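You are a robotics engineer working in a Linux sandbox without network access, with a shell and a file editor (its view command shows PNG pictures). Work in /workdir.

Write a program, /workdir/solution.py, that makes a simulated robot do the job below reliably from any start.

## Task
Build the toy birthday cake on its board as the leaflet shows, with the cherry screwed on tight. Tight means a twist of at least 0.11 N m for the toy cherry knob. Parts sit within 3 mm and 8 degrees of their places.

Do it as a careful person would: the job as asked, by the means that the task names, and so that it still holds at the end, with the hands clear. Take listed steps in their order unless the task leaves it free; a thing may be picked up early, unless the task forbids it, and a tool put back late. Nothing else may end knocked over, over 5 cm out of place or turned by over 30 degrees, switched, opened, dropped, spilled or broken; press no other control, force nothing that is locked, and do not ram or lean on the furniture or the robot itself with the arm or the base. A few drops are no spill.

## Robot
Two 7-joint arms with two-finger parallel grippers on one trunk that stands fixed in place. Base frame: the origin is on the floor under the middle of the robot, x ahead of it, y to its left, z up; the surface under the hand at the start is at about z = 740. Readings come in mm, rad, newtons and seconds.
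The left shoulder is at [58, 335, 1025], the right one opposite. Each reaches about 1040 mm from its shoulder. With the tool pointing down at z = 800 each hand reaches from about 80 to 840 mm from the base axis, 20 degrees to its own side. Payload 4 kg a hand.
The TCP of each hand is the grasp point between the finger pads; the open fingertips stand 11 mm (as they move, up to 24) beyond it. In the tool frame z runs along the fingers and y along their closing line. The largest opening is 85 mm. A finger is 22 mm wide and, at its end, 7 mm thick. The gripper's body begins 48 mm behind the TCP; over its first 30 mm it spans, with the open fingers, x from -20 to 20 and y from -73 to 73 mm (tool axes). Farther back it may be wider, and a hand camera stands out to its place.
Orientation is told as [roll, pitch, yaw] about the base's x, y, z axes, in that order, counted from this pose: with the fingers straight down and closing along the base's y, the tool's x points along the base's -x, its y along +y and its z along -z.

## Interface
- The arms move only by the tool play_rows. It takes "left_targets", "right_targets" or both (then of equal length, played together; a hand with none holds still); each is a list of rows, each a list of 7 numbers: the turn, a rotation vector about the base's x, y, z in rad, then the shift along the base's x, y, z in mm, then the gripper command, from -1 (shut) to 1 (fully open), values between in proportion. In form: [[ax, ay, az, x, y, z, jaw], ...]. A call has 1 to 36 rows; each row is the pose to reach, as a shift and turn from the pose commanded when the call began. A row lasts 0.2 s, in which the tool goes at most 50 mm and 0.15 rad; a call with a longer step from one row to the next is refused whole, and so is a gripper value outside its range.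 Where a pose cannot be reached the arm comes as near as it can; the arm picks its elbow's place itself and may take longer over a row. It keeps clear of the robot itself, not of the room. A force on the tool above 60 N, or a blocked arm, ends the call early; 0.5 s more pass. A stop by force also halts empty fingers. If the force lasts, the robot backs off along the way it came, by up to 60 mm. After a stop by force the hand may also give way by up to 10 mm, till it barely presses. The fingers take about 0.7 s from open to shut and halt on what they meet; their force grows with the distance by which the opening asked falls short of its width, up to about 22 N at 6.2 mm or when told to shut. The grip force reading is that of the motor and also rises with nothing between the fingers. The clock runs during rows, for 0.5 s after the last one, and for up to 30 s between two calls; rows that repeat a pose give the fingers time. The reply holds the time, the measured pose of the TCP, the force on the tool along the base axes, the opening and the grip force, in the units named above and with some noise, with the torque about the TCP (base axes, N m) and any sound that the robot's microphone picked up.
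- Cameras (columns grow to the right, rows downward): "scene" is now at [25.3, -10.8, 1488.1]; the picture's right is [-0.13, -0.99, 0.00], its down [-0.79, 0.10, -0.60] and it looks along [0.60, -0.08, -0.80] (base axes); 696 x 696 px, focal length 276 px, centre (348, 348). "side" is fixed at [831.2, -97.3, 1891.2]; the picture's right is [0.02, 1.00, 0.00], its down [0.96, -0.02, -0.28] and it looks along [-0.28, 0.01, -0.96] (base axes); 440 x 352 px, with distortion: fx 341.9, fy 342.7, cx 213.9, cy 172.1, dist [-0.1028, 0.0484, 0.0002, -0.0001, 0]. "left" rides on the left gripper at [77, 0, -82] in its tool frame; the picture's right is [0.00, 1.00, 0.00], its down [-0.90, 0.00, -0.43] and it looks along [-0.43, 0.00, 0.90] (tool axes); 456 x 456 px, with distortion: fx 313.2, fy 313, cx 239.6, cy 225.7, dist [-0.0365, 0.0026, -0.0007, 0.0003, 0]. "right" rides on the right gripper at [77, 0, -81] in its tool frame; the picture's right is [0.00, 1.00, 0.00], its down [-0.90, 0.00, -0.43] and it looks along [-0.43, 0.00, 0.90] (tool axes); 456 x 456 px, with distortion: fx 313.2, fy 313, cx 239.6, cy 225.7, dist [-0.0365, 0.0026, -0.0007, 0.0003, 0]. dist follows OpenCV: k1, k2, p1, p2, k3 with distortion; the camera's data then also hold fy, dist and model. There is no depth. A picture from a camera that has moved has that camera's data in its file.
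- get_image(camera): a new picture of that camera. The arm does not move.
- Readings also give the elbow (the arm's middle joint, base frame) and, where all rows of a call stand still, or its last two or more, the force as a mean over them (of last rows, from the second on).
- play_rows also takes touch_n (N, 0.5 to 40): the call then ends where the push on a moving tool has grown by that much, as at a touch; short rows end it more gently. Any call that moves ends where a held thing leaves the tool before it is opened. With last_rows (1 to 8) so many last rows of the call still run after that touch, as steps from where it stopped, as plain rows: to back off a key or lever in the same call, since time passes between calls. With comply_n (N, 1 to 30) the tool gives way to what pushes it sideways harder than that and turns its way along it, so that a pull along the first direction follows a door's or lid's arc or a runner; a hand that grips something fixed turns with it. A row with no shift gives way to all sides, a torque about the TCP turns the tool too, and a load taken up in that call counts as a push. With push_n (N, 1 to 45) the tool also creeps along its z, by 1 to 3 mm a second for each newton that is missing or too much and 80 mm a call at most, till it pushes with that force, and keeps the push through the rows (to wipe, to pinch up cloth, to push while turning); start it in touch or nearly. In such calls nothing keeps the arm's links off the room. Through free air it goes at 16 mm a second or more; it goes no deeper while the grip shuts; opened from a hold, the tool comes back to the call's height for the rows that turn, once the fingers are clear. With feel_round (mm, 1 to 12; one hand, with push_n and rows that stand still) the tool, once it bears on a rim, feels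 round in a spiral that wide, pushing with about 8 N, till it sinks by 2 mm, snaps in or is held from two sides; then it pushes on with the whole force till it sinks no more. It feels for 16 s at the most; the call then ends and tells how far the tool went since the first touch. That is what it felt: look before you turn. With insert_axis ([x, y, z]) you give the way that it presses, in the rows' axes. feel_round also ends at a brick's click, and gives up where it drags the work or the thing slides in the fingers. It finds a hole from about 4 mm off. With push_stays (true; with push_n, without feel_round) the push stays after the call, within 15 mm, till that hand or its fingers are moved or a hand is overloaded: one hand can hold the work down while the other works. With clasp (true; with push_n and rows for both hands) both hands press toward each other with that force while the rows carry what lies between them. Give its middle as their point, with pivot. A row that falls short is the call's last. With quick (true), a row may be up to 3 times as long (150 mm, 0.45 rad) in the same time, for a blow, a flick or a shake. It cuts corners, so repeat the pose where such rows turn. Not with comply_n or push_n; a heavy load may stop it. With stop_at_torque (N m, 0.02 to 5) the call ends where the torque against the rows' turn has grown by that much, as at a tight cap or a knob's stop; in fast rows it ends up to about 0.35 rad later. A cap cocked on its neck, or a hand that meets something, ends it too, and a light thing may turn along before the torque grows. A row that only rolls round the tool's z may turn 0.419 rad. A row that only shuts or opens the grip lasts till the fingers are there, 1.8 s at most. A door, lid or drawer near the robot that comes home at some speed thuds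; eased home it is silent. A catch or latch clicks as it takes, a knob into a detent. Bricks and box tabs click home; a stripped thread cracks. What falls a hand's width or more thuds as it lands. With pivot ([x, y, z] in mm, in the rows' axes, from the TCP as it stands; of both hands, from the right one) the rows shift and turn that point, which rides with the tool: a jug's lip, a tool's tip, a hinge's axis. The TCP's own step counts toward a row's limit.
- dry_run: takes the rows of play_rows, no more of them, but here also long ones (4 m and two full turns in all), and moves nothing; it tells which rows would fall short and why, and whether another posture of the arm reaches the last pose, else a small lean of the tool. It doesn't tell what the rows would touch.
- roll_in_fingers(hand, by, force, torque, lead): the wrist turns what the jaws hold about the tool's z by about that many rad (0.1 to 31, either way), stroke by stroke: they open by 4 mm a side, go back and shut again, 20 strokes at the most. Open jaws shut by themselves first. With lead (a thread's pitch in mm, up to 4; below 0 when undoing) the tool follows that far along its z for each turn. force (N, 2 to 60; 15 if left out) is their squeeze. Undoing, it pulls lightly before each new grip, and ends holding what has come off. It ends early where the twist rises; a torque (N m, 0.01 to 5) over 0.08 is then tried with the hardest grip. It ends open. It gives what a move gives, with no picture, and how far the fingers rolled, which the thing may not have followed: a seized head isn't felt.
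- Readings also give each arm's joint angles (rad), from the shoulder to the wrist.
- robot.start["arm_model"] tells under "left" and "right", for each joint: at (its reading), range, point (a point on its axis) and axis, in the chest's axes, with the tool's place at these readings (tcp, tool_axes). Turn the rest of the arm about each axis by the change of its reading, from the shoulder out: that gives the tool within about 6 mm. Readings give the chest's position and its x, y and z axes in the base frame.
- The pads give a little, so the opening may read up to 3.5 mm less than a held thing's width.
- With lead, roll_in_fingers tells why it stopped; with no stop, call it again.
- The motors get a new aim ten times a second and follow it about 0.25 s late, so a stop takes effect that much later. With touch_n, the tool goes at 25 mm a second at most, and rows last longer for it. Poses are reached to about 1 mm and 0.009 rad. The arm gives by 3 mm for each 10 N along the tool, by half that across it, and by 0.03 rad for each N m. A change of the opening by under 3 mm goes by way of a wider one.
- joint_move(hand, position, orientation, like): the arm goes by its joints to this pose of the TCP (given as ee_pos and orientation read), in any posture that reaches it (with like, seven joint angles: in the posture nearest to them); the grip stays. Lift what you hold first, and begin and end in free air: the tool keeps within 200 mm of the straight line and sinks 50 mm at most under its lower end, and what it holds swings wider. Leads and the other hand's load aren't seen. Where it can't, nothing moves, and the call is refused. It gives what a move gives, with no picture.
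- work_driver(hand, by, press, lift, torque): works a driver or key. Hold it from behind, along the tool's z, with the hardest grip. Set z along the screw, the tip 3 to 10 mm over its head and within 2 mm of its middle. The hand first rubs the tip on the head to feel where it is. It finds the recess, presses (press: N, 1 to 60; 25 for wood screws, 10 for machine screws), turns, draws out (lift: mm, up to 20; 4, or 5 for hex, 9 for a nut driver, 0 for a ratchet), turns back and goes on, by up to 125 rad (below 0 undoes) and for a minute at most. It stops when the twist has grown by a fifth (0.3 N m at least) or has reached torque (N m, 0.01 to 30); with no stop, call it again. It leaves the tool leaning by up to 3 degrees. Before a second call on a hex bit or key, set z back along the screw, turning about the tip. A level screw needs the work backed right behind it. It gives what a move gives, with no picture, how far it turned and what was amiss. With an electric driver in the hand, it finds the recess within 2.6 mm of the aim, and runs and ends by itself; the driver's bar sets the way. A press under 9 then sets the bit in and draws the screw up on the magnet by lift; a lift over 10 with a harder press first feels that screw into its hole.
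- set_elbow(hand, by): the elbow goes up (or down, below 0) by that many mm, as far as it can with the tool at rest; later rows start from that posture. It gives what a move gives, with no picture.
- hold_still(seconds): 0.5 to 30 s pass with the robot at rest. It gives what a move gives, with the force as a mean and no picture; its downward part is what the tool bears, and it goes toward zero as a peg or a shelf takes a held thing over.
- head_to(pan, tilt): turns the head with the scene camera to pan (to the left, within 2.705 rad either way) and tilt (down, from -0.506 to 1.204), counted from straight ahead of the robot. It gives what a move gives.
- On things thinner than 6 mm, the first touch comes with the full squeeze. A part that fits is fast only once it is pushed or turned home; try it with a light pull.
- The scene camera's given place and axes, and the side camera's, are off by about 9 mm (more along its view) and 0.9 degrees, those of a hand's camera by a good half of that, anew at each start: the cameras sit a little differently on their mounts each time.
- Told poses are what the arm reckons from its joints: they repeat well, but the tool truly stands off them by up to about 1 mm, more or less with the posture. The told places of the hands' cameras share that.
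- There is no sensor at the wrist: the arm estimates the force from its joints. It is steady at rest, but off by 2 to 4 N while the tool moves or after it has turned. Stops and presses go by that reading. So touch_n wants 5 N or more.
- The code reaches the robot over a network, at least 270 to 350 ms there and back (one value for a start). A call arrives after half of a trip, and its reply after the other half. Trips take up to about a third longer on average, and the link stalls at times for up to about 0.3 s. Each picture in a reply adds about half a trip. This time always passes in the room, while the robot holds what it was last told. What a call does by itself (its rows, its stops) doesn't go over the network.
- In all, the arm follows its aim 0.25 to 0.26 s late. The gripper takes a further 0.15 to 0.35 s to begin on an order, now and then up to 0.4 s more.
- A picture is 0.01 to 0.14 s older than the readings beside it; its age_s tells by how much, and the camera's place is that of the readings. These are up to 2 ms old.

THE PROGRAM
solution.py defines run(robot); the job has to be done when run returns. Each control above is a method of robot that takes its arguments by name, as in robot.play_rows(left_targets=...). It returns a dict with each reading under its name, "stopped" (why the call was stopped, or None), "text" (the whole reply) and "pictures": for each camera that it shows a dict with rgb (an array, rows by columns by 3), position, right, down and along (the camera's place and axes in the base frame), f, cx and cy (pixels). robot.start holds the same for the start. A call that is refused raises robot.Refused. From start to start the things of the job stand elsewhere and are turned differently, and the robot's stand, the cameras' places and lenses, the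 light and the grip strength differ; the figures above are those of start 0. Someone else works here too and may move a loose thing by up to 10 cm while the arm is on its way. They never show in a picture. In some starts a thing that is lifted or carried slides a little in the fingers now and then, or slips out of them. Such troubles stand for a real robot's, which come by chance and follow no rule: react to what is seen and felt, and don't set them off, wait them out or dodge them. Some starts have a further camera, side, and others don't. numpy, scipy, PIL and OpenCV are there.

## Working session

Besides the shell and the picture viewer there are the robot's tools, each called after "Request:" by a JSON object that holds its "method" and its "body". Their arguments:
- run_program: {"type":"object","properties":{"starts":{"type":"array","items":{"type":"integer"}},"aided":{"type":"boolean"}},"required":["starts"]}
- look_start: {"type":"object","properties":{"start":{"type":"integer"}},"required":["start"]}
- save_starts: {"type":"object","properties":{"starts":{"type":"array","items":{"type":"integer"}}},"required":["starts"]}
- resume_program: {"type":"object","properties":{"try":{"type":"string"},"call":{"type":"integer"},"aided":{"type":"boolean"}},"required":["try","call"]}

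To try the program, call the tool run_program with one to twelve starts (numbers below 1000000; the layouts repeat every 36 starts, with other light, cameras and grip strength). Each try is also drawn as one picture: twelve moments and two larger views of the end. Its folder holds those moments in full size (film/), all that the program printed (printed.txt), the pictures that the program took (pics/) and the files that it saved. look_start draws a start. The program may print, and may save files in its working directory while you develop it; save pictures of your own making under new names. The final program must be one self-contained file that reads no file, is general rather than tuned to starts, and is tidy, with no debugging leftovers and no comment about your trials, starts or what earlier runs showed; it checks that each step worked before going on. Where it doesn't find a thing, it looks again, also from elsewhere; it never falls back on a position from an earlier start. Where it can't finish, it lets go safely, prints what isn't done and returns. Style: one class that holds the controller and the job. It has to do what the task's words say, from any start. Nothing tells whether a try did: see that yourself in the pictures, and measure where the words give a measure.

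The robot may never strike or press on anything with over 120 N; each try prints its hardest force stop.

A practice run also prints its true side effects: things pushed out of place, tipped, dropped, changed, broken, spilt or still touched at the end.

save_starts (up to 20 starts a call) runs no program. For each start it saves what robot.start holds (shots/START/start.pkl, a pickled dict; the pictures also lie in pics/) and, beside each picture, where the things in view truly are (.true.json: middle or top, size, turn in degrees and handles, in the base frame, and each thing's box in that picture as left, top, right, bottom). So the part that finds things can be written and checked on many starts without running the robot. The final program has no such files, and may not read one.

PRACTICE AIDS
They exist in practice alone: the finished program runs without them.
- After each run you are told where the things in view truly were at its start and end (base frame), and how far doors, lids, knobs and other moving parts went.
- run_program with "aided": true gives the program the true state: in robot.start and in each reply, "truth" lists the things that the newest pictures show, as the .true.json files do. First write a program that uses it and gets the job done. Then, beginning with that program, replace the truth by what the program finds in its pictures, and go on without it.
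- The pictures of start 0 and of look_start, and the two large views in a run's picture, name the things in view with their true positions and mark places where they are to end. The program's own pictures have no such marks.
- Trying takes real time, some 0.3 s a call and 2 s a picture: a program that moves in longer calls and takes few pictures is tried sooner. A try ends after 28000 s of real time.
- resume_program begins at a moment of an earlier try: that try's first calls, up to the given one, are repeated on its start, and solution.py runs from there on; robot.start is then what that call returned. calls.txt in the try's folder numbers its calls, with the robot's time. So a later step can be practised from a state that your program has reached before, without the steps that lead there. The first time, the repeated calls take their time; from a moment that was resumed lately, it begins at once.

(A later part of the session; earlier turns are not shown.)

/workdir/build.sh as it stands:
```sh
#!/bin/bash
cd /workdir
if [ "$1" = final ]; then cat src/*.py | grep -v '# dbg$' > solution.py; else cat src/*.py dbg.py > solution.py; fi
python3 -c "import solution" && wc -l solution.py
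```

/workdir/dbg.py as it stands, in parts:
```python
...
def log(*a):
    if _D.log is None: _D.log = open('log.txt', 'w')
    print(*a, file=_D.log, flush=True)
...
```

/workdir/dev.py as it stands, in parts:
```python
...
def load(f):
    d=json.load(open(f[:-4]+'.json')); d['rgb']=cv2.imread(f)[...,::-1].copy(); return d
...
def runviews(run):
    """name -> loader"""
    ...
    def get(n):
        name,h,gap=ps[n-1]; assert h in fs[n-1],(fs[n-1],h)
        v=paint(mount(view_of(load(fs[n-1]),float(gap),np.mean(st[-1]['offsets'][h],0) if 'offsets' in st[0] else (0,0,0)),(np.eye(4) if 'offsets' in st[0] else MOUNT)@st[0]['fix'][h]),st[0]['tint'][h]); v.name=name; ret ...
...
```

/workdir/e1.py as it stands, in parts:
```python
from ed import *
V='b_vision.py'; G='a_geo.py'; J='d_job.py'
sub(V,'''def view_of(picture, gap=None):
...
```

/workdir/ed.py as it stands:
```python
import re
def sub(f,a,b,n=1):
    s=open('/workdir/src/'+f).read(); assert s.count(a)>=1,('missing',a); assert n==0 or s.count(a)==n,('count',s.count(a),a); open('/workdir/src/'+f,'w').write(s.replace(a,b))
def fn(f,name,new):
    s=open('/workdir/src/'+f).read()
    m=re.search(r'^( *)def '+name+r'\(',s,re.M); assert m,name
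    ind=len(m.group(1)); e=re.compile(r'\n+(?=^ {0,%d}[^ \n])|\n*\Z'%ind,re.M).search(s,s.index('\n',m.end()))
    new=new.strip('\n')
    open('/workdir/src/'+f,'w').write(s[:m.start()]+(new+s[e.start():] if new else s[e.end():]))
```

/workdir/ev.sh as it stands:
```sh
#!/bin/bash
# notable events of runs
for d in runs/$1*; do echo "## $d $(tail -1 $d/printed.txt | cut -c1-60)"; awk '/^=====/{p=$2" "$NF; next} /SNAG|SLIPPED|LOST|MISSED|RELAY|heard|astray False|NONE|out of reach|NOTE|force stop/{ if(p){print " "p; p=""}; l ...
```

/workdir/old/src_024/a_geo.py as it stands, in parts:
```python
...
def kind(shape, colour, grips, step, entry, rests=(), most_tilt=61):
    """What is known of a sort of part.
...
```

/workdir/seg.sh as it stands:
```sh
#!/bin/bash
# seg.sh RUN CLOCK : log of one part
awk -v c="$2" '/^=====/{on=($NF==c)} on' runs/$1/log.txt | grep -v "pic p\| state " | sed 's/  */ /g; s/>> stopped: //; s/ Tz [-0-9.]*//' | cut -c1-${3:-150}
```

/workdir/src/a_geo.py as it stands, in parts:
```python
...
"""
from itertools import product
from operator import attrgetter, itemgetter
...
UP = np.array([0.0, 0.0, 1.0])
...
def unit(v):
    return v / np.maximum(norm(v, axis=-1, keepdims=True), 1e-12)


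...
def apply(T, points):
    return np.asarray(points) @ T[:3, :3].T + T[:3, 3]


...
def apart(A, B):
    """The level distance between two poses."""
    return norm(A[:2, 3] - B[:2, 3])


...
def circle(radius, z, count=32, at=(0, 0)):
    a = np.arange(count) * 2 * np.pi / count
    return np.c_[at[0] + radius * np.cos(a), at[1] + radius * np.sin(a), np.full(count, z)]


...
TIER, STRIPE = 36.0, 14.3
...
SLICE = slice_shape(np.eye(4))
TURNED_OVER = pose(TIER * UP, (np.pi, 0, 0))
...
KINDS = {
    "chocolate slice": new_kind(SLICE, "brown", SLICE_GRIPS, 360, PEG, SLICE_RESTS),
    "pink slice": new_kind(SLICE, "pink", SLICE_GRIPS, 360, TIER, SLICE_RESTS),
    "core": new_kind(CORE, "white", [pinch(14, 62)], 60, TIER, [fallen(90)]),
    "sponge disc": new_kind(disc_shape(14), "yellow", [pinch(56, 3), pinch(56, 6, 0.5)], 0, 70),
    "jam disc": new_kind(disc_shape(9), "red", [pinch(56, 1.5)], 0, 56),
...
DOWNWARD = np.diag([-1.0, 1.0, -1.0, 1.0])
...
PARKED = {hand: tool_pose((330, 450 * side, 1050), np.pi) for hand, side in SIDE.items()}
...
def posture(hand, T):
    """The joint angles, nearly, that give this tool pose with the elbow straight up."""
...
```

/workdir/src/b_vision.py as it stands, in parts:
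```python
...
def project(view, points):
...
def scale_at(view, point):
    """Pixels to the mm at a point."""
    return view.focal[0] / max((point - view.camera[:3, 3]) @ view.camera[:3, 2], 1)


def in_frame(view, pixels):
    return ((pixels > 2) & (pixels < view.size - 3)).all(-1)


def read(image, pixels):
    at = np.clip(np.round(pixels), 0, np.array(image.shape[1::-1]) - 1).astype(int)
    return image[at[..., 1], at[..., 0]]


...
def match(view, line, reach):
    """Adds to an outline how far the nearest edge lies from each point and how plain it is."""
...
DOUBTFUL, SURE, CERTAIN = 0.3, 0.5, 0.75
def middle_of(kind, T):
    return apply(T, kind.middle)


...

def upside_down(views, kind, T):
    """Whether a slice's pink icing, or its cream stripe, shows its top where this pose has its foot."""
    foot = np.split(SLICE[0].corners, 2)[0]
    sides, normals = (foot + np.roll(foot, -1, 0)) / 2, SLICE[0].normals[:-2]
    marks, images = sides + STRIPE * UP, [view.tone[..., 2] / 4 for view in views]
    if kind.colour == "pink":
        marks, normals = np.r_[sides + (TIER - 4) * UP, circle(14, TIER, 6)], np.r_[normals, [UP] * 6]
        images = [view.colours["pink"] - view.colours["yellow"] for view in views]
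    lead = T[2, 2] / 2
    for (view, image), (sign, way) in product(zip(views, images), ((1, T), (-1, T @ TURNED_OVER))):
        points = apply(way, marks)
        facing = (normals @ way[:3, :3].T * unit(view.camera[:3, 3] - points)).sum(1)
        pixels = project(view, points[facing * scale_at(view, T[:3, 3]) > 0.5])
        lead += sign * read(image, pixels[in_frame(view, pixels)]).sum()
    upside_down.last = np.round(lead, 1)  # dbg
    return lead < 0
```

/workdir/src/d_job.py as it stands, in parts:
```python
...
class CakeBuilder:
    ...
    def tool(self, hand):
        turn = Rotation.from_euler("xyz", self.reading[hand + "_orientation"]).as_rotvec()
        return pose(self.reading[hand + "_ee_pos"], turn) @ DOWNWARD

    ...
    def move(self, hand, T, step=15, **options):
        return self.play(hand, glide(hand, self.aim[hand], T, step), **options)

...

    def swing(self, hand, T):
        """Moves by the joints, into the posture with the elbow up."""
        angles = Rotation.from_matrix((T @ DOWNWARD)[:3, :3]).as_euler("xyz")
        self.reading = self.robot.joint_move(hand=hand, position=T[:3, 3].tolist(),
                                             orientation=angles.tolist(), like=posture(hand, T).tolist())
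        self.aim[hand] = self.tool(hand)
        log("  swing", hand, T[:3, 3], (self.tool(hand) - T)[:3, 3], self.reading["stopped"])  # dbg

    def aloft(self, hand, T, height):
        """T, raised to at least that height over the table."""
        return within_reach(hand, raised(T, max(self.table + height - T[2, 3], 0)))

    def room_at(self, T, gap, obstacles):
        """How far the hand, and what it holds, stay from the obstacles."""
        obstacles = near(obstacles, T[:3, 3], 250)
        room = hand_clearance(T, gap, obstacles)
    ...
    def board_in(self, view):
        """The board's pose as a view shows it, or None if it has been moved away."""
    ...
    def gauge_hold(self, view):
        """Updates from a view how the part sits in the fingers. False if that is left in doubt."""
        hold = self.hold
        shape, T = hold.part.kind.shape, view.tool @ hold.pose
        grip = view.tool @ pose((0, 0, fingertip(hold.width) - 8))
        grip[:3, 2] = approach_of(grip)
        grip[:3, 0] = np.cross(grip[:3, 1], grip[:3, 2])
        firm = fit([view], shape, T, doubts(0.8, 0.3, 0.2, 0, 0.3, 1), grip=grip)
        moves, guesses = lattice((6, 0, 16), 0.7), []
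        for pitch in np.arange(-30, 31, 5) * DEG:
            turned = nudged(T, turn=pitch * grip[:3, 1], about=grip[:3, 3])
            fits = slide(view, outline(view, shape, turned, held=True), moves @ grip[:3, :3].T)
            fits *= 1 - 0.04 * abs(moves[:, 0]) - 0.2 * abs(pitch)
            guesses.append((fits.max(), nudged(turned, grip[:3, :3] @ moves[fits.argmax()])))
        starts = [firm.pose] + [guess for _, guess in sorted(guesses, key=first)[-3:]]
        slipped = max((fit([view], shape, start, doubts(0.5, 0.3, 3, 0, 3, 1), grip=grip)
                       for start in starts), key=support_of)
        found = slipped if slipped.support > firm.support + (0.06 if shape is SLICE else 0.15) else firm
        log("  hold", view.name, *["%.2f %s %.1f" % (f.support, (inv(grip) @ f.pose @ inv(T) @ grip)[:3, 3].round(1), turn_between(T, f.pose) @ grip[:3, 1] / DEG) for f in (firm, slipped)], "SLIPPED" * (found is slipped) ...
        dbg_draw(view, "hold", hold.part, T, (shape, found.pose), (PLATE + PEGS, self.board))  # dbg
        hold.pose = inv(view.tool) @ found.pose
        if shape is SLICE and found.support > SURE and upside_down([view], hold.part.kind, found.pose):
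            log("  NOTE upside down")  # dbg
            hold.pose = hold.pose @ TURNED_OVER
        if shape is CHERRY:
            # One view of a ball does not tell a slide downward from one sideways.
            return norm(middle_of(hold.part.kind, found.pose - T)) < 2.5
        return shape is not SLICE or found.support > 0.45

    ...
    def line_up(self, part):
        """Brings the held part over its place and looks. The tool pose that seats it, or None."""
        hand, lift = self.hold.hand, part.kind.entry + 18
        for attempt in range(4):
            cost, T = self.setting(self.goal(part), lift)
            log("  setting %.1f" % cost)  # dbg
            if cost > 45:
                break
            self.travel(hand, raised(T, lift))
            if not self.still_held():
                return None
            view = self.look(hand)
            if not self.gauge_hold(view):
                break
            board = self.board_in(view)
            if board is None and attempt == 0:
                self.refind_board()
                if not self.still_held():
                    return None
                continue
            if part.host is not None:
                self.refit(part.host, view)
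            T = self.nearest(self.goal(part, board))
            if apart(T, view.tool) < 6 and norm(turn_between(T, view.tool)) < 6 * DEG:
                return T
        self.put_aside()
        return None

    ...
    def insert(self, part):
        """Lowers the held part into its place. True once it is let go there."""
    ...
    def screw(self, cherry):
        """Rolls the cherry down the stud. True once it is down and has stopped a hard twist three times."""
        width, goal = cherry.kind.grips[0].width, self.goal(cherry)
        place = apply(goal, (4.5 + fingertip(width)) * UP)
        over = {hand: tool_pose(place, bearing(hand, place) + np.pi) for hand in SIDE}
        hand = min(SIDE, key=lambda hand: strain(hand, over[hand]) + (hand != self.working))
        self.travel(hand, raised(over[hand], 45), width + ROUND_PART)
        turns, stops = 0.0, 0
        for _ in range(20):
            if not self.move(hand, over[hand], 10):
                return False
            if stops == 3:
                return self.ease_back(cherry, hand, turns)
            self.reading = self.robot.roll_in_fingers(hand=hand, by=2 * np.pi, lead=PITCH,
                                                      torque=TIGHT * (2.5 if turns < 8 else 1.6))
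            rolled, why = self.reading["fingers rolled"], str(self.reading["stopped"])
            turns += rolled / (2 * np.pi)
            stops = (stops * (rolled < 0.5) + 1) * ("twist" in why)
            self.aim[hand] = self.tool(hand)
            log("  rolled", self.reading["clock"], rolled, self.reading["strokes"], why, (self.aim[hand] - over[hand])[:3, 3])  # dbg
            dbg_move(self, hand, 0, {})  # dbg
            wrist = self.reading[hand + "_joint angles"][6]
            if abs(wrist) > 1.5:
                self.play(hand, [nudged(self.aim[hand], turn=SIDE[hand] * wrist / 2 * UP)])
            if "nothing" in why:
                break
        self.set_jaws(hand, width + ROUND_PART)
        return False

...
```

```bash
cd /workdir; ./ev.sh 026 | grep -v SLIPPED | cut -c1-130; grep -A1 "  rolled" runs/026_start47/log.txt | grep -v '^--' | cut -c1-150 | tail -16
```

```text
## runs/026_start47 The cake is built and the cherry is tight.
 jam 451.4
 berry 1085.7
  1106.9 r 17 [664.6 -23.4 959.7] >> heard: thud >> stopped in row 14 (right hand): the held thing left the tool; the commanded po
  LOST berry [540.8  37.6 920. ]
  NOTE review p58 0.00 [664.9 -23.4 791.7] lean 0 | 0.66 [408.1  95.6 754.3] lean 101 | 101
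  plan 14.6 (direct 55.3) ('left', 0) -98 [408.1  95.6 754.3] pick 0.1 ('RELAY', array([390. ,   0. , 754.7]), 100)
  SNAG 12.1 11.7 12.4 11.9 12.4
 candle 1363.5
  SNAG 9.7
## runs/026_start48 The cake is built and the cherry is tight.
 chocolate 122.1
  LOST chocolate slice [653.7 383.2 739.5]
  NOTE review p18 0.11 [665.3 -23.3 769.5] lean 0 | 0.77 [736.  405.1 775.6] lean 180 | 0
 berry 1013.5
  SNAG 11.8 14.1
## runs/026_start50 The cake is built and the cherry is tight.
 chocolate 131.2
  SNAG 9.3
 chocolate 193.3
  SNAG 9.1 9.6
 pink 379.1
  SNAG 9.9 10.4
 berry 1059.2
  SNAG 14.2
## runs/026_start51 The cake is built and the cherry is tight.
 chocolate 178.4
  plan 10.9 (direct 42.8) ('left', 2) -30 [877.  383.2 739.3] pick 2.3 ('RELAY', array([390. , -90. , 739.3]), 0)
 pink 367.6
  SNAG 10.0 10.9 11.1 11.1
 berry 953.0
 candle 1147.3
  SNAG 12.1 14.4
## runs/026_start52 The cake is built and the cherry is tight.
 chocolate 129.5
  SNAG 8.8 9.8
 pink 367.7
  SNAG 10.4 11.9
 candle 1116.5
  SNAG 11.4 12.2
## runs/026_start53 The cake is built and the cherry is tight.
 chocolate 177.3
  LOST chocolate slice [334.9  -3.2 739.2]
  NOTE review p21 0.15 [574.1 -23.5 769.2] lean 0 | 0.71 [325.7  -0.2 775.2] lean 180 | 0.62 [325.1  -0.3 739.8] lean 0 | 0
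  LOST chocolate slice [574.2 -23.6 769.2]
  NOTE review p27 0.86 [574.3 -23.8 769.2] lean 0 | 0
 chocolate 294.4
  LOST chocolate slice [ 619.6 -102.8  769.2]
  NOTE review p33 0.89 [ 620.  -102.9  769.2] lean 0 | 0
 pink 449.9
  plan 6.7 (direct inf) ('left', 0) 0 [516.5 293.5 739.3] pick 0.0 ('RELAY', array([380. , -20. , 739.2]), 0)
  SNAG 9.5 9.9 9.4
 cherry 784.3
  plan 6.4 (direct inf) ('right', 0) -15 [ 815.6 -352.6  739.2] pick 0.2 ('RELAY', array([420. , 170. , 739.2]), 0)
 berry 1241.0
  SNAG 11.9 12.7 11.9
## runs/026_start55 The cake is built and the cherry is tight.
 chocolate 172.7
 chocolate 216.7
  LOST chocolate slice [530.4 127.7 740.6]
  NOTE review p24 0.09 [ 620.5 -103.1  770.4] lean 0 | 0.85 [610.6  97.  776.5] lean 180 | 0
  plan 9.1 (direct 39.7) ('left', 2) 0 [610.6  97.  740.5] pick 1.5 ('RELAY', array([560. , 140. , 740.4]), 0)
 pink 324.4
  SNAG 9.8 9.9 10.2
 core 483.8
  LOST core [ 568.5 -549.7  792.4]
  NOTE review p42 0.00 [620.3 -49.9 770.4] lean 0 | 0.78 [ 542.4 -570.2  765.3] lean 89 | 89
 jam 614.6
  635.5 r 17 [620.5 -50.1 940.4] >> heard: thud >> stopped in row 14 (right hand): the held thing left the tool; the commanded pos
  LOST jam disc [ 604.1 -191.5  917.8]
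  NOTE review p52 0.11 [620.7 -50.3 820.4] lean 0 | 0.70 [ 591.2 -306.1  740.4] lean 0 | 0.70 [ 590.9 -305.9  739.5] lean 5 | 0
 berry 1154.5
  SNAG 11.8 13.8
 candle 1287.8
  SNAG 11.3 14.1
## runs/026_start57 The cake is built and the cherry is tight.
 chocolate 125.6
 chocolate 183.7
 chocolate 221.4
  SNAG 8.2 7.8 7.8 7.2 9.6 7.0 9.6 8.6 8.3 10.1 8.7
  NOTE board 0.77 [618.6 -50.8 739.8] 29.4 0.77 [618.6 -50.8 739.7] 29.4
 pink 346.8
  SNAG 9.8 10.6
 pink 415.9
  MISSED
  LOST pink slice [438.6 179.5 739.8]
  NOTE review p33 0.00 [572.7 -76.5 769.8] lean 0 | 0.87 [445.5 237.5 776. ] lean 179 | 0
 cherry 786.3
  plan 6.2 (direct inf) ('right', 0) -7 [ 794.1 -334.7  739.9] pick 0.1 ('RELAY', array([460. ,  80. , 739.9]), 0)
 berry 1197.5
  SNAG 11.6
 candle 1262.6
  SNAG 12.8 14.4
## runs/026_start59 The cake is built and the cherry is tight.
 pink 342.6
  SNAG 8.4
 berry 1012.3
  plan 13.3 (direct 39.7) ('left', 0) -22 [882.7 356.9 740.2] pick 0.6 ('RELAY', array([380. , -90. , 740.2]), 0)
  SNAG 11.4 14.0
## runs/026_start60 The cake is built and the cherry is tight.
## runs/026_start61 Not done: chocolate slice, pink slice, pink slice, pink slic
 chocolate 216.9
  NOTE upside down
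  NOTE upside down
  256.2 l 27 [571.2 161.6 766.6] >> left hand out of reach, approached as far as the arm can: row 9 (row 9: joint 6 at its end (1 
  257.2 l 24 [571.8 161.6 739.5] 6 >> left hand out of reach, approached as far as the arm can: row 1 (row 1: joint 6 at its end (
  262.1 l 4 [566.9 161.8 840.2] >> left hand out of reach, approached as far as the arm can: row 3 (row 3: joint 6 at its end (1 i
  263.4 l 6 [566.9 162.3 889.1] >> left hand out of reach, approached as far as the arm can: row 1 (row 1: joint 6 at its end (1 i
  astray False [-0.04, 0.19, -0.18, -0.17, 0.12, 0.09, -0.05]
  264.6 l 8 [ 535.1  169.6 1019.1] >> left hand out of reach, approached as far as the arm can: row 2 (row 2: joint 6 at its end (
  266.0 l 17 [ 330.  450. 1050.] >> left hand out of reach, approached as far as the arm can: row 1 (row 1: joint 6 at its end (1 
  astray False [0.58, 1.28, -0.32, -1.39, 0.08, 0.76, -0.79]
  267.0 l 7 [ 538.   169.2 1019.1] >> left hand out of reach, approached as far as the arm can: row 1 (row 1: joint 6 at its end (
## runs/026_start62 The cake is built and the cherry is tight.
 chocolate 123.0
 chocolate 181.0
 pink 253.0
 berry 896.5
  plan 16.5 (direct 40.6) ('left', 0) -38 [910.4 219.7 740.6] pick 1.2 ('RELAY', array([470. , -30. , 740.6]), 0)
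 candle 1133.7
  SNAG 11.0 11.8
  rolled 967.8 0.209 2 the twist at the wrist rose to the torque asked for [-0.7 -0.1 -0.4]
      . 967.8 r 0 [617.  -50.2 891.4] e [0. 0. 0.] F [ 0.4  0.8 -0.7] Tz 0.08 gap 45.2 f 0.1 >> fingers rolled: 0.209 >> strokes: 2 >> stopped: the tw
  rolled 985.2 0.681 2 the twist at the wrist rose to the torque asked for [-0.4  0.3 -0.4]
      . 985.2 r 0 [617.3 -49.8 891.4] e [0. 0. 0.] F [ 0.3  0.5 -0.8] Tz 0.0 gap 44.7 f 0.1 >> fingers rolled: 0.681 >> strokes: 2 >> stopped: the twi
  rolled 999.9 0.314 2 the twist at the wrist rose to the torque asked for [ 0.1 -0.8  0.3]
      . 999.9 r 0 [617.8 -50.9 892.1] e [0. 0. 0.] F [ 0.8  1.2 -0.2] Tz -0.08 gap 45.2 f 0.1 >> fingers rolled: 0.314 >> strokes: 2 >> stopped: the t
  rolled 1016.3 0.681 2 the twist at the wrist rose to the torque asked for [-0.   0.4 -0.1]
      . 1016.3 r 0 [617.7 -49.7 891.7] e [0. 0. 0.] F [-0.4  1.  -0.6] Tz -0.01 gap 44.7 f 0.1 >> fingers rolled: 0.681 >> strokes: 2 >> stopped: the 
  rolled 1032.6 0.681 2 the twist at the wrist rose to the torque asked for [-0.3  0.5  0.5]
      . 1032.6 r 0 [617.4 -49.6 892.3] e [0. 0. 0.] F [-0.1  2.   0.1] Tz 0.03 gap 44.7 f 0.0 >> fingers rolled: 0.681 >> strokes: 2 >> stopped: the t
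  rolled 1049.4 0.681 2 the twist at the wrist rose to the torque asked for [-0.3  0.4 -0.3]
      . 1049.4 r 0 [617.4 -49.7 891.5] e [0. 0. 0.] F [ 0.   1.2 -1.7] Tz -0.05 gap 44.7 f 0.1 >> fingers rolled: 0.681 >> strokes: 2 >> stopped: the 
  rolled 1063.9 0.314 2 the twist at the wrist rose to the torque asked for [0.3 0.6 0. ]
      . 1063.9 r 0 [618.  -49.5 891.8] e [0. 0. 0.] F [ 1.1  1.1 -1.1] Tz -0.07 gap 45.2 f 0.0 >> fingers rolled: 0.314 >> strokes: 2 >> stopped: the 
  rolled 1078.8 0.314 2 the twist at the wrist rose to the torque asked for [ 0.1 -0.3 -0.4]
      . 1078.8 r 0 [617.8 -50.4 891.4] e [0. 0. 0.] F [-0.1  2.1 -0.6] Tz 0.01 gap 45.2 f 0.1 >> fingers rolled: 0.314 >> strokes: 2 >> stopped: the t
```

```bash
cd /workdir; cat m.py dev.py tflip.py; python3 m.py 026_start61 3 600 23 24 25
```

```text
import sys,cv2,numpy as np,os,glob
run=sys.argv[1]; cols=int(sys.argv[2]); size=int(sys.argv[3]); d=glob.glob(f'/workdir/runs/{run}*')[0]
fs=[f for f in sorted(glob.glob(d+'/pics/*.png'),key=lambda f:int(f.split('/')[-1].split('_')[0])) if '/000_' not in f and 'scene' not in f]
n=open(d+'/log.txt').read().count(' pic p'); fs=fs[-n:]
ims=[]
for k in sys.argv[4:]:
    raw=k.endswith('r'); k=k.strip('r')
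    f=f'{d}/p{k}.jpg'; im=cv2.imread(f if os.path.exists(f) and not raw else fs[int(k)-1]); im=cv2.resize(im,(size,size),interpolation=cv2.INTER_AREA)
    cv2.putText(im,k,(5,22),0,.8,(255,255,0),2); ims.append(im)
while len(ims)%cols: ims.append(ims[0]*0)
cv2.imwrite('/workdir/v/a.png',np.vstack([np.hstack(ims[i:i+cols]) for i in range(0,len(ims),cols)]))
import glob,json,sys,time,pickle
for f in sorted(glob.glob('/workdir/src/*.py')): exec(compile(open(f).read(),f,'exec'))
np.set_printoptions(suppress=True,precision=2,linewidth=200)
def load(f):
    d=json.load(open(f[:-4]+'.json')); d['rgb']=cv2.imread(f)[...,::-1].copy(); return d
_view_of=view_of
def view_of(p,gap=None,off=(0,0,0)):
    v=_view_of(p); v.tool=v.camera@pose(off)@inv(MOUNT); v.gap=gap; return v
def pics(run,h): return [f for f in sorted(glob.glob(f'/workdir/runs/{run}/pics/*_{h}.png'),key=lambda f:int(f.split('/')[-1].split('_')[0])) if '/000_' not in f]
BOARDS={13:(686,8),22:(622,-80),5:(614,-56),15:(646,60),34:(622,148),3:(594,60)}
def draw(v,items,sc=2,gamma=.7):
    im=cv2.resize((255*(np.clip(v.tone**2-10,0,255)/255)**gamma).astype('u1')[...,::-1],None,fx=sc,fy=sc,interpolation=cv2.INTER_CUBIC)
    for sh,T,*o in items:
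        for p in outline(v,sh,T,held=True).pixels: cv2.circle(im,tuple(int(x) for x in (p+.5)*sc),0 if sc<1.5 else 1,o[0] if o else (0,255,0),-1)
    return im
def sheet(ims,cols,f='/workdir/v/a.png'):
    ims=list(ims)
    while len(ims)%cols: ims.append(ims[0]*0)
    cv2.imwrite(f,np.vstack([np.hstack(ims[i:i+cols]) for i in range(0,len(ims),cols)]))
def survey(s,h):
    c=pickle.load(open('/workdir/v/cal.pkl','rb'))[s,h]
    vs=[mount(view_of(load(f),85.2),c.fix) for f in pics(f'005_start{s}',h)]; t=table_tint(vs,c.board)
    return [paint(v,t) for v in vs],c.board
PAL=dict(blue=(255,80,0),red=(0,0,255),pink=(200,130,255),yellow=(0,200,255),white=(255,255,255),brown=(20,50,110),table=(60,120,60))
def cmap(v):
    im=np.zeros((*v.hand.shape,3),'u1')
    for k,m in v.colours.items(): im[m]=PAL[k]
    return im
def truth(s):
    out=[]
    for t in json.load(open(f'/workdir/shots/{s%36}/pics/000_scene.true.json'))['things']:
        n=[k for k in KINDS if all(w in t['name'] for w in k.split())][0]; c=np.array(t['centre'],float)
        if 'slice' in n: c[:2]+=2.5*np.array([np.cos(t['yaw']*DEG),np.sin(t['yaw']*DEG)])
        out.append((n,c,t['yaw']))
    return out
def crop(v,p,items,half=45,size=240,cm=False):
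    c=project(v,p); sc=size/(2*half*scale_at(v,p)); M=np.array([[sc,0,size/2-sc*c[0]],[0,sc,size/2-sc*c[1]]])
    src=cmap(v) if cm else (255*(np.clip(v.tone**2-10,0,255)/255)**.7).astype('u1')[...,::-1]
    im=cv2.warpAffine(np.ascontiguousarray(src),M,(size,size),flags=cv2.INTER_NEAREST if cm else cv2.INTER_CUBIC)
    for sh,T,*o in items:
        for q in outline(v,sh,T,held=True).pixels: cv2.circle(im,tuple(int(x+.5) for x in M@[*q,1]),1,o[0] if o else (0,255,0),-1)
    return im
NAMES=['chocolate slice']*3+['pink slice']*3+['core','sponge disc','jam disc','cream disc','sponge disc','icing disc','cherry']+['berry']*3+['candle']*3
def judge(s,names,res):
    tr=truth(s); out=[]
    for n,r in zip(names,res):
        if r is None: out.append(n[:4]+':NONE'); continue
        m=middle_of(r.kind,r.pose); d,nm=min((norm(c[:2]-m[:2]),nm) for nm,c,y in tr)
        out.append('%s %.2f/%d%s:%s'%(n[:3],r.belief,len(r.views),'L%d'%(lean_of(r.pose)/DEG) if lean_of(r.pose)>.8 else 'z%d'%round(r.pose[2,3]-740) if n=='candle' else '',('%.0f'%d if nm==n else 'WRONG'+nm[:4]) if d<15 else '(%d,%d)'%tuple(m[:2])))
    return ' | '.join(out)
import re
def runviews(run):
    """name -> loader"""
    d=f'/workdir/runs/{run}'; st=pickle.load(open(d+'/states.pkl','rb'))
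    fs=[f for f in sorted(glob.glob(d+'/pics/*.png'),key=lambda f:int(f.split('/')[-1].split('_')[0])) if '/000_' not in f and 'scene' not in f]
    ps=re.findall(r'pic (p\d+) (\w+) ([\d.]+)',open(d+'/log.txt').read()); fs=fs[-len(ps):]
    def get(n):
        name,h,gap=ps[n-1]; assert h in fs[n-1],(fs[n-1],h)
        v=paint(mount(view_of(load(fs[n-1]),float(gap),np.mean(st[-1]['offsets'][h],0) if 'offsets' in st[0] else (0,0,0)),(np.eye(4) if 'offsets' in st[0] else MOUNT)@st[0]['fix'][h]),st[0]['tint'][h]); v.name=name; return v
    return get,st
def builder(run,k=-1):
    st=pickle.load(open(f'/workdir/runs/{run}/states.pkl','rb'))
    s=CakeBuilder.__new__(CakeBuilder); s.parts=leaflet(); s.hold=None
    d=dict(st[k])
    for p,(T,pl) in zip(s.parts,d.pop('parts')): p.pose,p.placed=T,pl
    vars(s).update(d); return s
from dev import *
for run in sorted(glob.glob('runs/01[237]*')):
    run=run[5:]
    try: fits=pickle.load(open(f'runs/{run}/fits.pkl','rb'))
    except Exception as e: continue
    get,st=runviews(run); out=[]
    for n,tag,name,guess,T,si in fits:
        if tag=='hold' and 'slice' in name:
            v=get(n); a=upside_down([v],KINDS[name],T); m=upside_down.last; b=upside_down([v],KINDS[name],T@TURNED_OVER)
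            out.append('%s%.1f/%d%s'%(name[0],m,0,'!!'*int(a)+'?'*int(not b)))
    print(run,*out)
```

View /workdir/v/a.png

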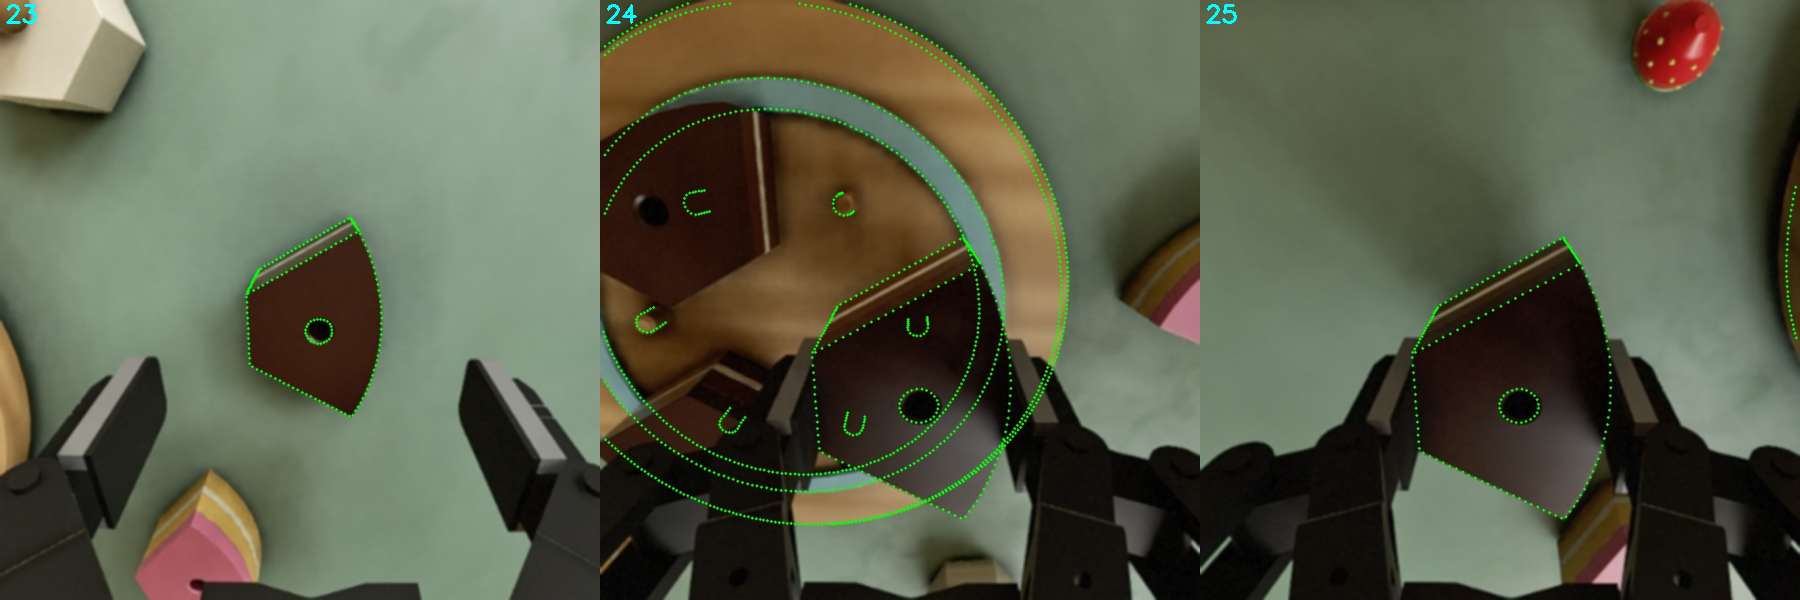

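```bash
cd /workdir; cat > tflip.py <<'EOF'
from dev import *
data=[]
for run in sorted(glob.glob('runs/02[346]*')):
    run=run[5:]
    try: fits=pickle.load(open(f'runs/{run}/fits.pkl','rb')); get,st=runviews(run)
    except Exception as e: continue
    for n,tag,name,guess,T,si in fits:
        if tag in('hold','review') and 'slice' in name:
            try: v=get(n)
            except Exception: continue
            v2=Record(**{k:getattr(v,k) for k in('camera','size','focal','centre','lens','tone','hand')}); v2.tone=v2.tone.astype('f2')
            v2.colours={k:v.colours[k].astype('f2') for k in('pink','yellow')} if 'pink' in name else None
            data.append((run,n,tag,name,T,v2))
pickle.dump(data,open('v/flip.pkl','wb')); print(len(data))
EOF
OMP_NUM_THREADS=1 python3 tflip.py; cat > t1.py <<'EOF'
from dev import *
data=pickle.load(open('v/flip.pkl','rb'))
for col in('choc','pink'):
  out=[]
  for run,n,tag,name,T,v in data:
    if tag=='hold' and col in name:
        v.tone=v.tone.astype('f4')
        upside_down([v],KINDS[name],T); out.append((float(upside_down.last),run[-6:],n))
  out.sort(); print(col,len(out),out[:14],np.percentile([o[0] for o in out],[10,50,90]))
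for run,n,tag,name,T,v in data:
    if run=='026_start61' and n==24:
        foot = np.split(SLICE[0].corners, 2)[0]
        sides, normals = (foot + np.roll(foot, -1, 0)) / 2, SLICE[0].normals[:-2]
        facing = (normals @ T[:3, :3].T * unit(v.camera[:3, 3] - apply(T,sides))).sum(1)*scale_at(v,T[:3,3]); print(facing)
        for k in np.flatnonzero(facing>.4): print(k,read(v.tone[...,2],project(v,apply(T,sides[k]+np.arange(0,37,2)[:,None]*UP))))
EOF
python3 t1.py
```

```text
277
choc 109 [(-1.6, 'tart61', 25), (-0.4, 'tart61', 24), (0.5, 'tart18', 24), (0.5, 'tart18', 44), (0.5, 'tart18', 47), (0.5, 'tart23', 18), (0.5, 'tart29', 24), (0.5, 'tart31', 18), (0.5, 'tart33', 21), (0.5, 'tart35', 18), (0.5, 'tart35', 21), (0.5, 'tart48', 25), (0.5, 'tart50', 18), (0.5, 'tart51', 21)] [0.5 1.9 2.7]
pink 111 [(1.1, 'tart18', 67), (1.5, 'tart18', 62), (1.8, 'tart22', 38), (2.2, 'tart34', 33), (2.3, 'tart17', 34), (2.5, 'tart18', 68), (2.8, 'tart48', 34), (3.0, 'tart51', 32), (3.1, 'tart29', 30), (3.3, 'tart18', 59), (3.4, 'tart23', 33), (3.4, 'tart25', 31), (3.6, 'tart28', 34), (3.6, 'tart29', 33)] [3.4 5.5 7.6]
[-0.39 -1.11 -0.81 -0.73 -0.66 -0.58 -0.51 -0.43 -0.36 -0.29 -0.23 -0.17 -0.12 -0.07  0.45]
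14 [3.54 3.49 3.5  3.57 3.39 4.06 6.25 8.77 8.04 4.   3.61 3.7  3.73 3.6  3.54 3.71 3.71 3.6  3.28]
```

```bash
cd /workdir; cat > /tmp/e.py <<'EOF'
import sys; sys.path.insert(0,'/workdir')
from ed import *
fn('b_vision.py','upside_down','''
def upside_down(views, kind, T):
    """Whether a slice's pink icing, or its cream stripe, shows its top where this pose has its foot."""
    foot = np.split(SLICE[0].corners, 2)[0]
    faces, normals = (foot + np.roll(foot, -1, 0) + TIER * UP) / 2, SLICE[0].normals[:-2]
    marks, images = faces + (STRIPE - TIER / 2) * UP, [view.tone[..., 2] / 4 for view in views]
    if kind.colour == "pink":
        faces = marks = np.r_[faces + (TIER / 2 - 4) * UP, circle(14, TIER, 6)]
        normals = np.r_[normals, [UP] * 6]
        images = [view.colours["pink"] - view.colours["yellow"] for view in views]
    lead = T[2, 2] / 2
    for (view, image), (sign, way) in product(zip(views, images), ((1, T), (-1, T @ TURNED_OVER))):
        points = apply(way, faces)
        facing = (normals @ way[:3, :3].T * unit(view.camera[:3, 3] - points)).sum(1)
        shown = (facing * scale_at(view, middle_of(kind, T)) > 0.5) & in_frame(view, project(view, points))
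        lead += sign * read(image, project(view, apply(way, marks[shown]))).sum()
    upside_down.last = np.round(lead, 1)  # dbg
    return lead < 0
''')
sub('d_job.py','''        if shape is SLICE and found.support > SURE and upside_down([view], hold.part.kind, found.pose):
            log("  NOTE upside down")  # dbg
            hold.pose = hold.pose @ TURNED_OVER
''','')
sub('d_job.py','''                break
            board = self.board_in(view)
''','''                break
            if part.kind.shape is SLICE and upside_down([view], part.kind, view.tool @ self.hold.pose):
                log("  NOTE upside down")  # dbg
                self.hold.pose = self.hold.pose @ TURNED_OVER
                break
            board = self.board_in(view)
''')
fn('d_job.py','swing','''
    def swing(self, hand, T):
        """Goes to T by the joints, with the elbow up; where that is refused, by the parking place."""
        for goal in (T, PARKED[hand]):
            angles = Rotation.from_matrix((goal @ DOWNWARD)[:3, :3]).as_euler("xyz")
            with suppress(self.robot.Refused):
                self.reading = self.robot.joint_move(
                    hand=hand, position=goal[:3, 3].tolist(), orientation=angles.tolist(),
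                    like=posture(hand, goal).tolist())
                self.aim[hand] = self.tool(hand)
                break
            log("  NOTE refused")  # dbg
        if not self.move(hand, T, 30) and apart(self.aim[hand], T) > 60:
            raise RuntimeError(f"the {hand} arm finds no way")
''')
sub('a_geo.py','from itertools','from contextlib import suppress\nfrom itertools')
sub('d_job.py','(rolled < 0.5)','(rolled < 1)')
EOF
python3 /tmp/e.py; tail -c 200 src/b_vision.py | cat -A | tail -3; sed -i '/^for run,n,tag,name,T,v in data:$/,$d' t1.py; python3 t1.py; ./seg.sh 026_start57 221.4 | cut -c1-170 | grep -v "^      \. " | head -40; ./seg.sh 026_start57 415.9 | cut -c1-170 | head -14
```

```text
        lead += sign * read(image, project(view, apply(way, marks[shown]))).sum()$
    upside_down.last = np.round(lead, 1)  # dbg$
    return lead < 0$
choc 109 [(-1.6, 'tart61', 25), (0.5, 'tart18', 24), (0.5, 'tart18', 44), (0.5, 'tart18', 47), (0.5, 'tart23', 18), (0.5, 'tart29', 24), (0.5, 'tart31', 18), (0.5, 'tart33', 21), (0.5, 'tart35', 21), (0.5, 'tart48', 25), (0.5, 'tart50', 18), (0.5, 'tart51', 21), (0.5, 'tart57', 27), (0.5, 'tart59', 18)] [0.5 2.  2.7]
pink 111 [(1.1, 'tart18', 67), (1.5, 'tart18', 62), (1.8, 'tart22', 38), (2.2, 'tart34', 33), (2.3, 'tart17', 34), (2.5, 'tart18', 68), (2.8, 'tart48', 34), (3.0, 'tart51', 32), (3.1, 'tart29', 30), (3.3, 'tart18', 59), (3.4, 'tart23', 33), (3.4, 'tart25', 31), (3.6, 'tart28', 34), (3.6, 'tart29', 33)] [3.4 5.6 7.6]
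===== chocolate slice 221.4
 plan 0.3 (direct 0.3) ('left', 0) -7 [605.6 164.9 739.6] pick 0.0 
 . 225.2 l 10 [604.2 163.5 889.9] e [0.1 0.2 0.2] F [ 2.3 2. -2.9] gap 85.1 f 0.0
 . 227.5 l 7 [604.2 163.5 825.5] e [-0. 0. 0.3] F [ 0.1 3.6 -2.1] gap 85.1 f 0.1
 confirm p23 sup 0.79 bel 0.77 seen 1.00 [ 0.1 0.2 -0.1]
 . 230.2 l 2 [604.3 163.7 825.4] e [ 0. -0.3 0.6] F [-0.2 3.7 -2.1] gap 63.8 f 0.0
 . 233.3 l 11 [604.3 163.7 775.4] e [-0.4 0.1 -0.4] F [ 1.5 -2. -0.4] gap 63.8 f 0.0 8
 . 235.0 l 2 [604.2 163.7 775.3] e [-0.3 0.1 0.3] F [ 1.3 -2.3 -0.6] gap 50.2 f 22.0
 . 237.3 l 7 [604.3 163.7 825.4] e [ 0.4 0. -0. ] F [-0.3 -0.4 -1.8] gap 50.2 f 21.9
 setting 0.3
 . 241.9 l 18 [ 618.7 -101.7 879.9] e [-0.5 -0.1 -0.5] F [ 1.1 -3.4 -2.6] gap 50.2 f 21.7
 . 243.7 l 4 [ 618.7 -101.7 836. ] e [-0. -0.2 0.1] F [ 2.2 -3.3 0.1] gap 50.2 f 21.2
 hold p24 0.70 [-0.2 0.2 -0.5] -0.0 0.78 [ 0.2 0. -1.5] -0.2 SLIPPED
 board p24 sup 0.56 seen 0.49 [-0.1 0.1 -0.3] sup 0.56 seen 0.49 [-0.1 0.1 -0.3]
 . 246.1 l 3 [ 618.8 -101.6 823.2] e [ 0.1 0.8 -0.4] F [ 2. -2.2 1.4] gap 50.2 f 22.1
 . 248.2 l 5 [ 618.8 -101.6 808.2] e [ 0.4 -0. 7.4] F [-0.4 -1.1 0. ] gap 50.2 f 21.6 7 >> stopped in row 5 (left hand): the force on the tool changed
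 . 251.1 l 3 [ 618.8 -101.6 808.2] e [ 0.6 -0.1 7.2] F [-1.6 2.5 7.8] gap 50.2 f 21.8 12
 left 8.2 SNAG [0. 0.]
 . 252.5 l 3 [ 617.5 -101.6 819.4] e [-0.3 -0.4 -0.4] F [ 1.1 -0.2 -2.4] gap 50.2 f 22.1
 . 254.4 l 4 [ 617.5 -101.6 808.2] e [1.1 0.4 6.9] F [ 0.5 0.2 -0.4] gap 50.2 f 21.5 7 >> stopped in row 4 (left hand): the force on the tool changed 
 . 257.3 l 3 [ 617.5 -101.6 808.2] e [ 1.1 -0. 6.8] F [0.5 3.8 8. ] gap 50.2 f 21.9 12
 left 7.8 SNAG [1.3 0. ]
 . 258.8 l 3 [ 620.1 -101.6 819. ] e [-1.3 -0.4 -1.2] F [-1.4 -1.7 0. ] gap 50.2 f 21.8
 . 260.6 l 4 [ 620.1 -101.6 808.2] e [-1.3 -0.3 7.3] F [-1.4 -0.3 -0.3] gap 50.2 f 21.3 7 >> stopped in row 4 (left hand): the force on the tool chang
 . 263.4 l 3 [ 620.1 -101.6 808.2] e [-0. -0.6 6.8] F [-3.5 1.9 7.3] gap 50.2 f 21.5 12
 left 7.8 SNAG [-1.3 0. ]
 . 264.9 l 3 [ 618.8 -102.9 819. ] e [0.1 0.1 0.3] F [ 1.7 0.7 -0.7] gap 50.2 f 22.3
 . 266.8 l 4 [ 618.8 -102.9 808.2] e [0.8 0.6 6.3] F [-1.1 0.4 -0.2] gap 50.2 f 21.9 7 >> stopped in row 4 (left hand): the force on the tool changed 
 . 269.7 l 3 [ 618.8 -102.9 808.2] e [1.1 0.6 6.2] F [-2.5 3.5 7.1] gap 50.2 f 21.4 12
 left 7.2 SNAG [0. 1.3]
 . 271.1 l 3 [ 617.5 -102.9 818.4] e [-0.6 -1.2 0.3] F [-1.4 0.8 -1.3] gap 50.2 f 22.2
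 . 272.9 l 4 [ 617.5 -102.9 808.2] e [-0.4 -0.8 8.8] F [0.1 0.2 0.8] gap 50.2 f 21.4 7 >> stopped in row 4 (left hand): the force on the tool changed 
 . 275.7 l 3 [ 617.5 -102.9 808.2] e [-0.3 -1.1 8.6] F [-3.2 1.1 10. ] gap 50.2 f 21.7 12
 left 9.6 SNAG [1.3 1.3]
 . 277.2 l 3 [ 620.1 -102.9 820.8] e [ 0.1 0.7 -0.5] F [-0.3 -0.1 -0.5] gap 50.2 f 21.8
 . 279.2 l 5 [ 620.1 -102.9 808.2] e [-0.3 0.7 5.9] F [-0.4 0. 1.6] gap 50.2 f 22.0 7 >> stopped in row 5 (left hand): the force on the tool changed b
 . 281.9 l 2 [ 620.1 -102.9 808.2] e [-0. 0.6 6. ] F [-3.5 3.6 5.8] gap 50.2 f 22.2 12
 left 7.0 SNAG [-1.3 1.3]
 . 283.3 l 3 [ 618.8 -104.2 818.2] e [ 0.3 -1.3 -0. ] F [ 0. 0.3 -2.1] gap 50.2 f 21.9
 . 285.1 l 4 [ 618.8 -104.2 808.2] e [ 0.2 -0.8 8.7] F [-0.7 0.9 1.6] gap 50.2 f 21.5 7 >> stopped in row 4 (left hand): the force on the tool changed
===== pink slice 415.9
 plan 0.8 (direct 0.8) ('right', 0) 0 [438. 178.5 739.9] pick 0.0 
 . 421.7 r 19 [436.6 179.3 889.9] e [ 0.5 0. -0.5] F [-2. 2. 1.9] gap 85.1 f 0.0
 . 424.0 r 7 [436.6 179.3 825.1] e [ 0.1 -0.2 0.4] F [-2.4 2.9 3.4] gap 85.1 f 0.1
 confirm p32 sup 0.95 bel 0.95 seen 1.00 [ 0.7 0.9 -0.1]
 . 426.4 r 2 [437.3 180.2 825. ] e [-0.5 -0.1 0.5] F [-3.5 2.6 2.3] gap 63.8 f 0.0
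 . 429.5 r 11 [437.3 180.2 775. ] e [ 0.1 0.1 -0. ] F [ 2.4 -1. -0.9] gap 63.8 f 0.1 8
 . 431.4 r 2 [437.3 180.2 775. ] e [ 0.1 0.1 -0. ] F [ 2.5 -1.4 -0.2] gap 37.2 f 0.0
 . 433.3 r 2 [437.3 180.2 775. ] e [ 0.1 0.1 -0. ] F [ 2.4 -1.1 -0.5] gap 63.8 f 0.0
 MISSED
 . 435.0 r 4 [437.3 180.2 825. ] e [-0.2 -0.1 -0.2] F [ 0.6 -1.4 0. ] gap 63.8 f 0.0
 LOST pink slice [438.6 179.5 739.8]
 . 441.1 r 26 [ 330. -450. 1050.] e [ 0.2 -0.5 0.2] F [ 1.3 -0.1 -1.6] gap 63.8 f 0.0
 astray True [1.13, -0.07, 1.07, 0.02, 0.08, 0.0, -0.08]
```

```bash
cd /workdir; cat > snags.py <<'EOF'
import glob,re,collections,sys,numpy as np
res=collections.defaultdict(list)
for d in sorted(glob.glob('runs/'+sys.argv[1]+'*')):
    try: L=open(d+'/log.txt').read().split('\n')
    except Exception: continue
    seq=[]
    for l in L:
        if l.startswith('====='): name=l.split()[1]; seq=[]
        if l.startswith('  setting'): seq=[]
        m=re.match(r' +\. [\d.]+ ([lr])',l)
        if m: hand=m[1]
        m=re.match(r'  left (-?[\d.]+) \w* ?\[(.*)\]',l)
        if m:
            seq.append((float(m[1]),tuple(float(x) for x in m[2].split())))
            if seq[-1][0]<(7 if name in('berry','candle') else 4): res[name].append((len(seq),seq[-1][1],d[-2:]+hand)); seq=[]
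for k,v in res.items():
    print(k,len(v),'first try',sum(n==1 for n,_,_ in v),' '.join('%s(%.1f,%.1f)'%(h,*o) for n,o,h in v if n>1))
EOF
python3 snags.py '02[46]'
```

```text
chocolate 71 first try 64 13l(-2.6,0.0) 18l(2.6,0.0) 29l(1.3,0.0) 30l(0.0,1.3) 50l(1.3,0.0) 50r(-1.3,0.0) 52r(-1.3,0.0)
pink 69 first try 58 22r(0.0,-1.3) 28l(0.0,1.3) 29r(1.3,0.0) 30r(1.3,0.0) 50r(-1.3,0.0) 51l(0.0,-1.3) 52r(-1.3,0.0) 53r(0.0,1.3) 55r(0.0,1.3) 57r(-1.3,0.0) 59r(1.3,0.0)
core 23 first try 23 
sponge 46 first try 46 
jam 23 first try 22 33l(1.3,0.0)
cream 23 first try 23 
icing 23 first try 23 
cherry 23 first try 23 
berry 68 first try 55 29r(-0.8,0.0) 30l(1.8,0.0) 31r(-0.8,0.0) 33l(0.5,-1.3) 35l(0.5,-1.3) 35r(-2.3,0.0) 47l(3.3,0.0) 48r(-0.8,0.0) 50r(1.8,0.0) 53r(0.5,1.3) 55r(-0.8,0.0) 57r(1.8,0.0) 59r(-0.8,0.0)
candle 69 first try 58 20l(-0.8,0.0) 29r(-0.8,0.0) 30l(-0.8,0.0) 33l(0.5,1.3) 33l(1.8,0.0) 47l(1.8,0.0) 51l(-0.8,0.0) 52l(-0.8,0.0) 55l(-0.8,0.0) 57l(-0.8,0.0) 62l(-0.8,0.0)
```

```bash
cd /workdir; ./build.sh
```

```text
1827 solution.py
```

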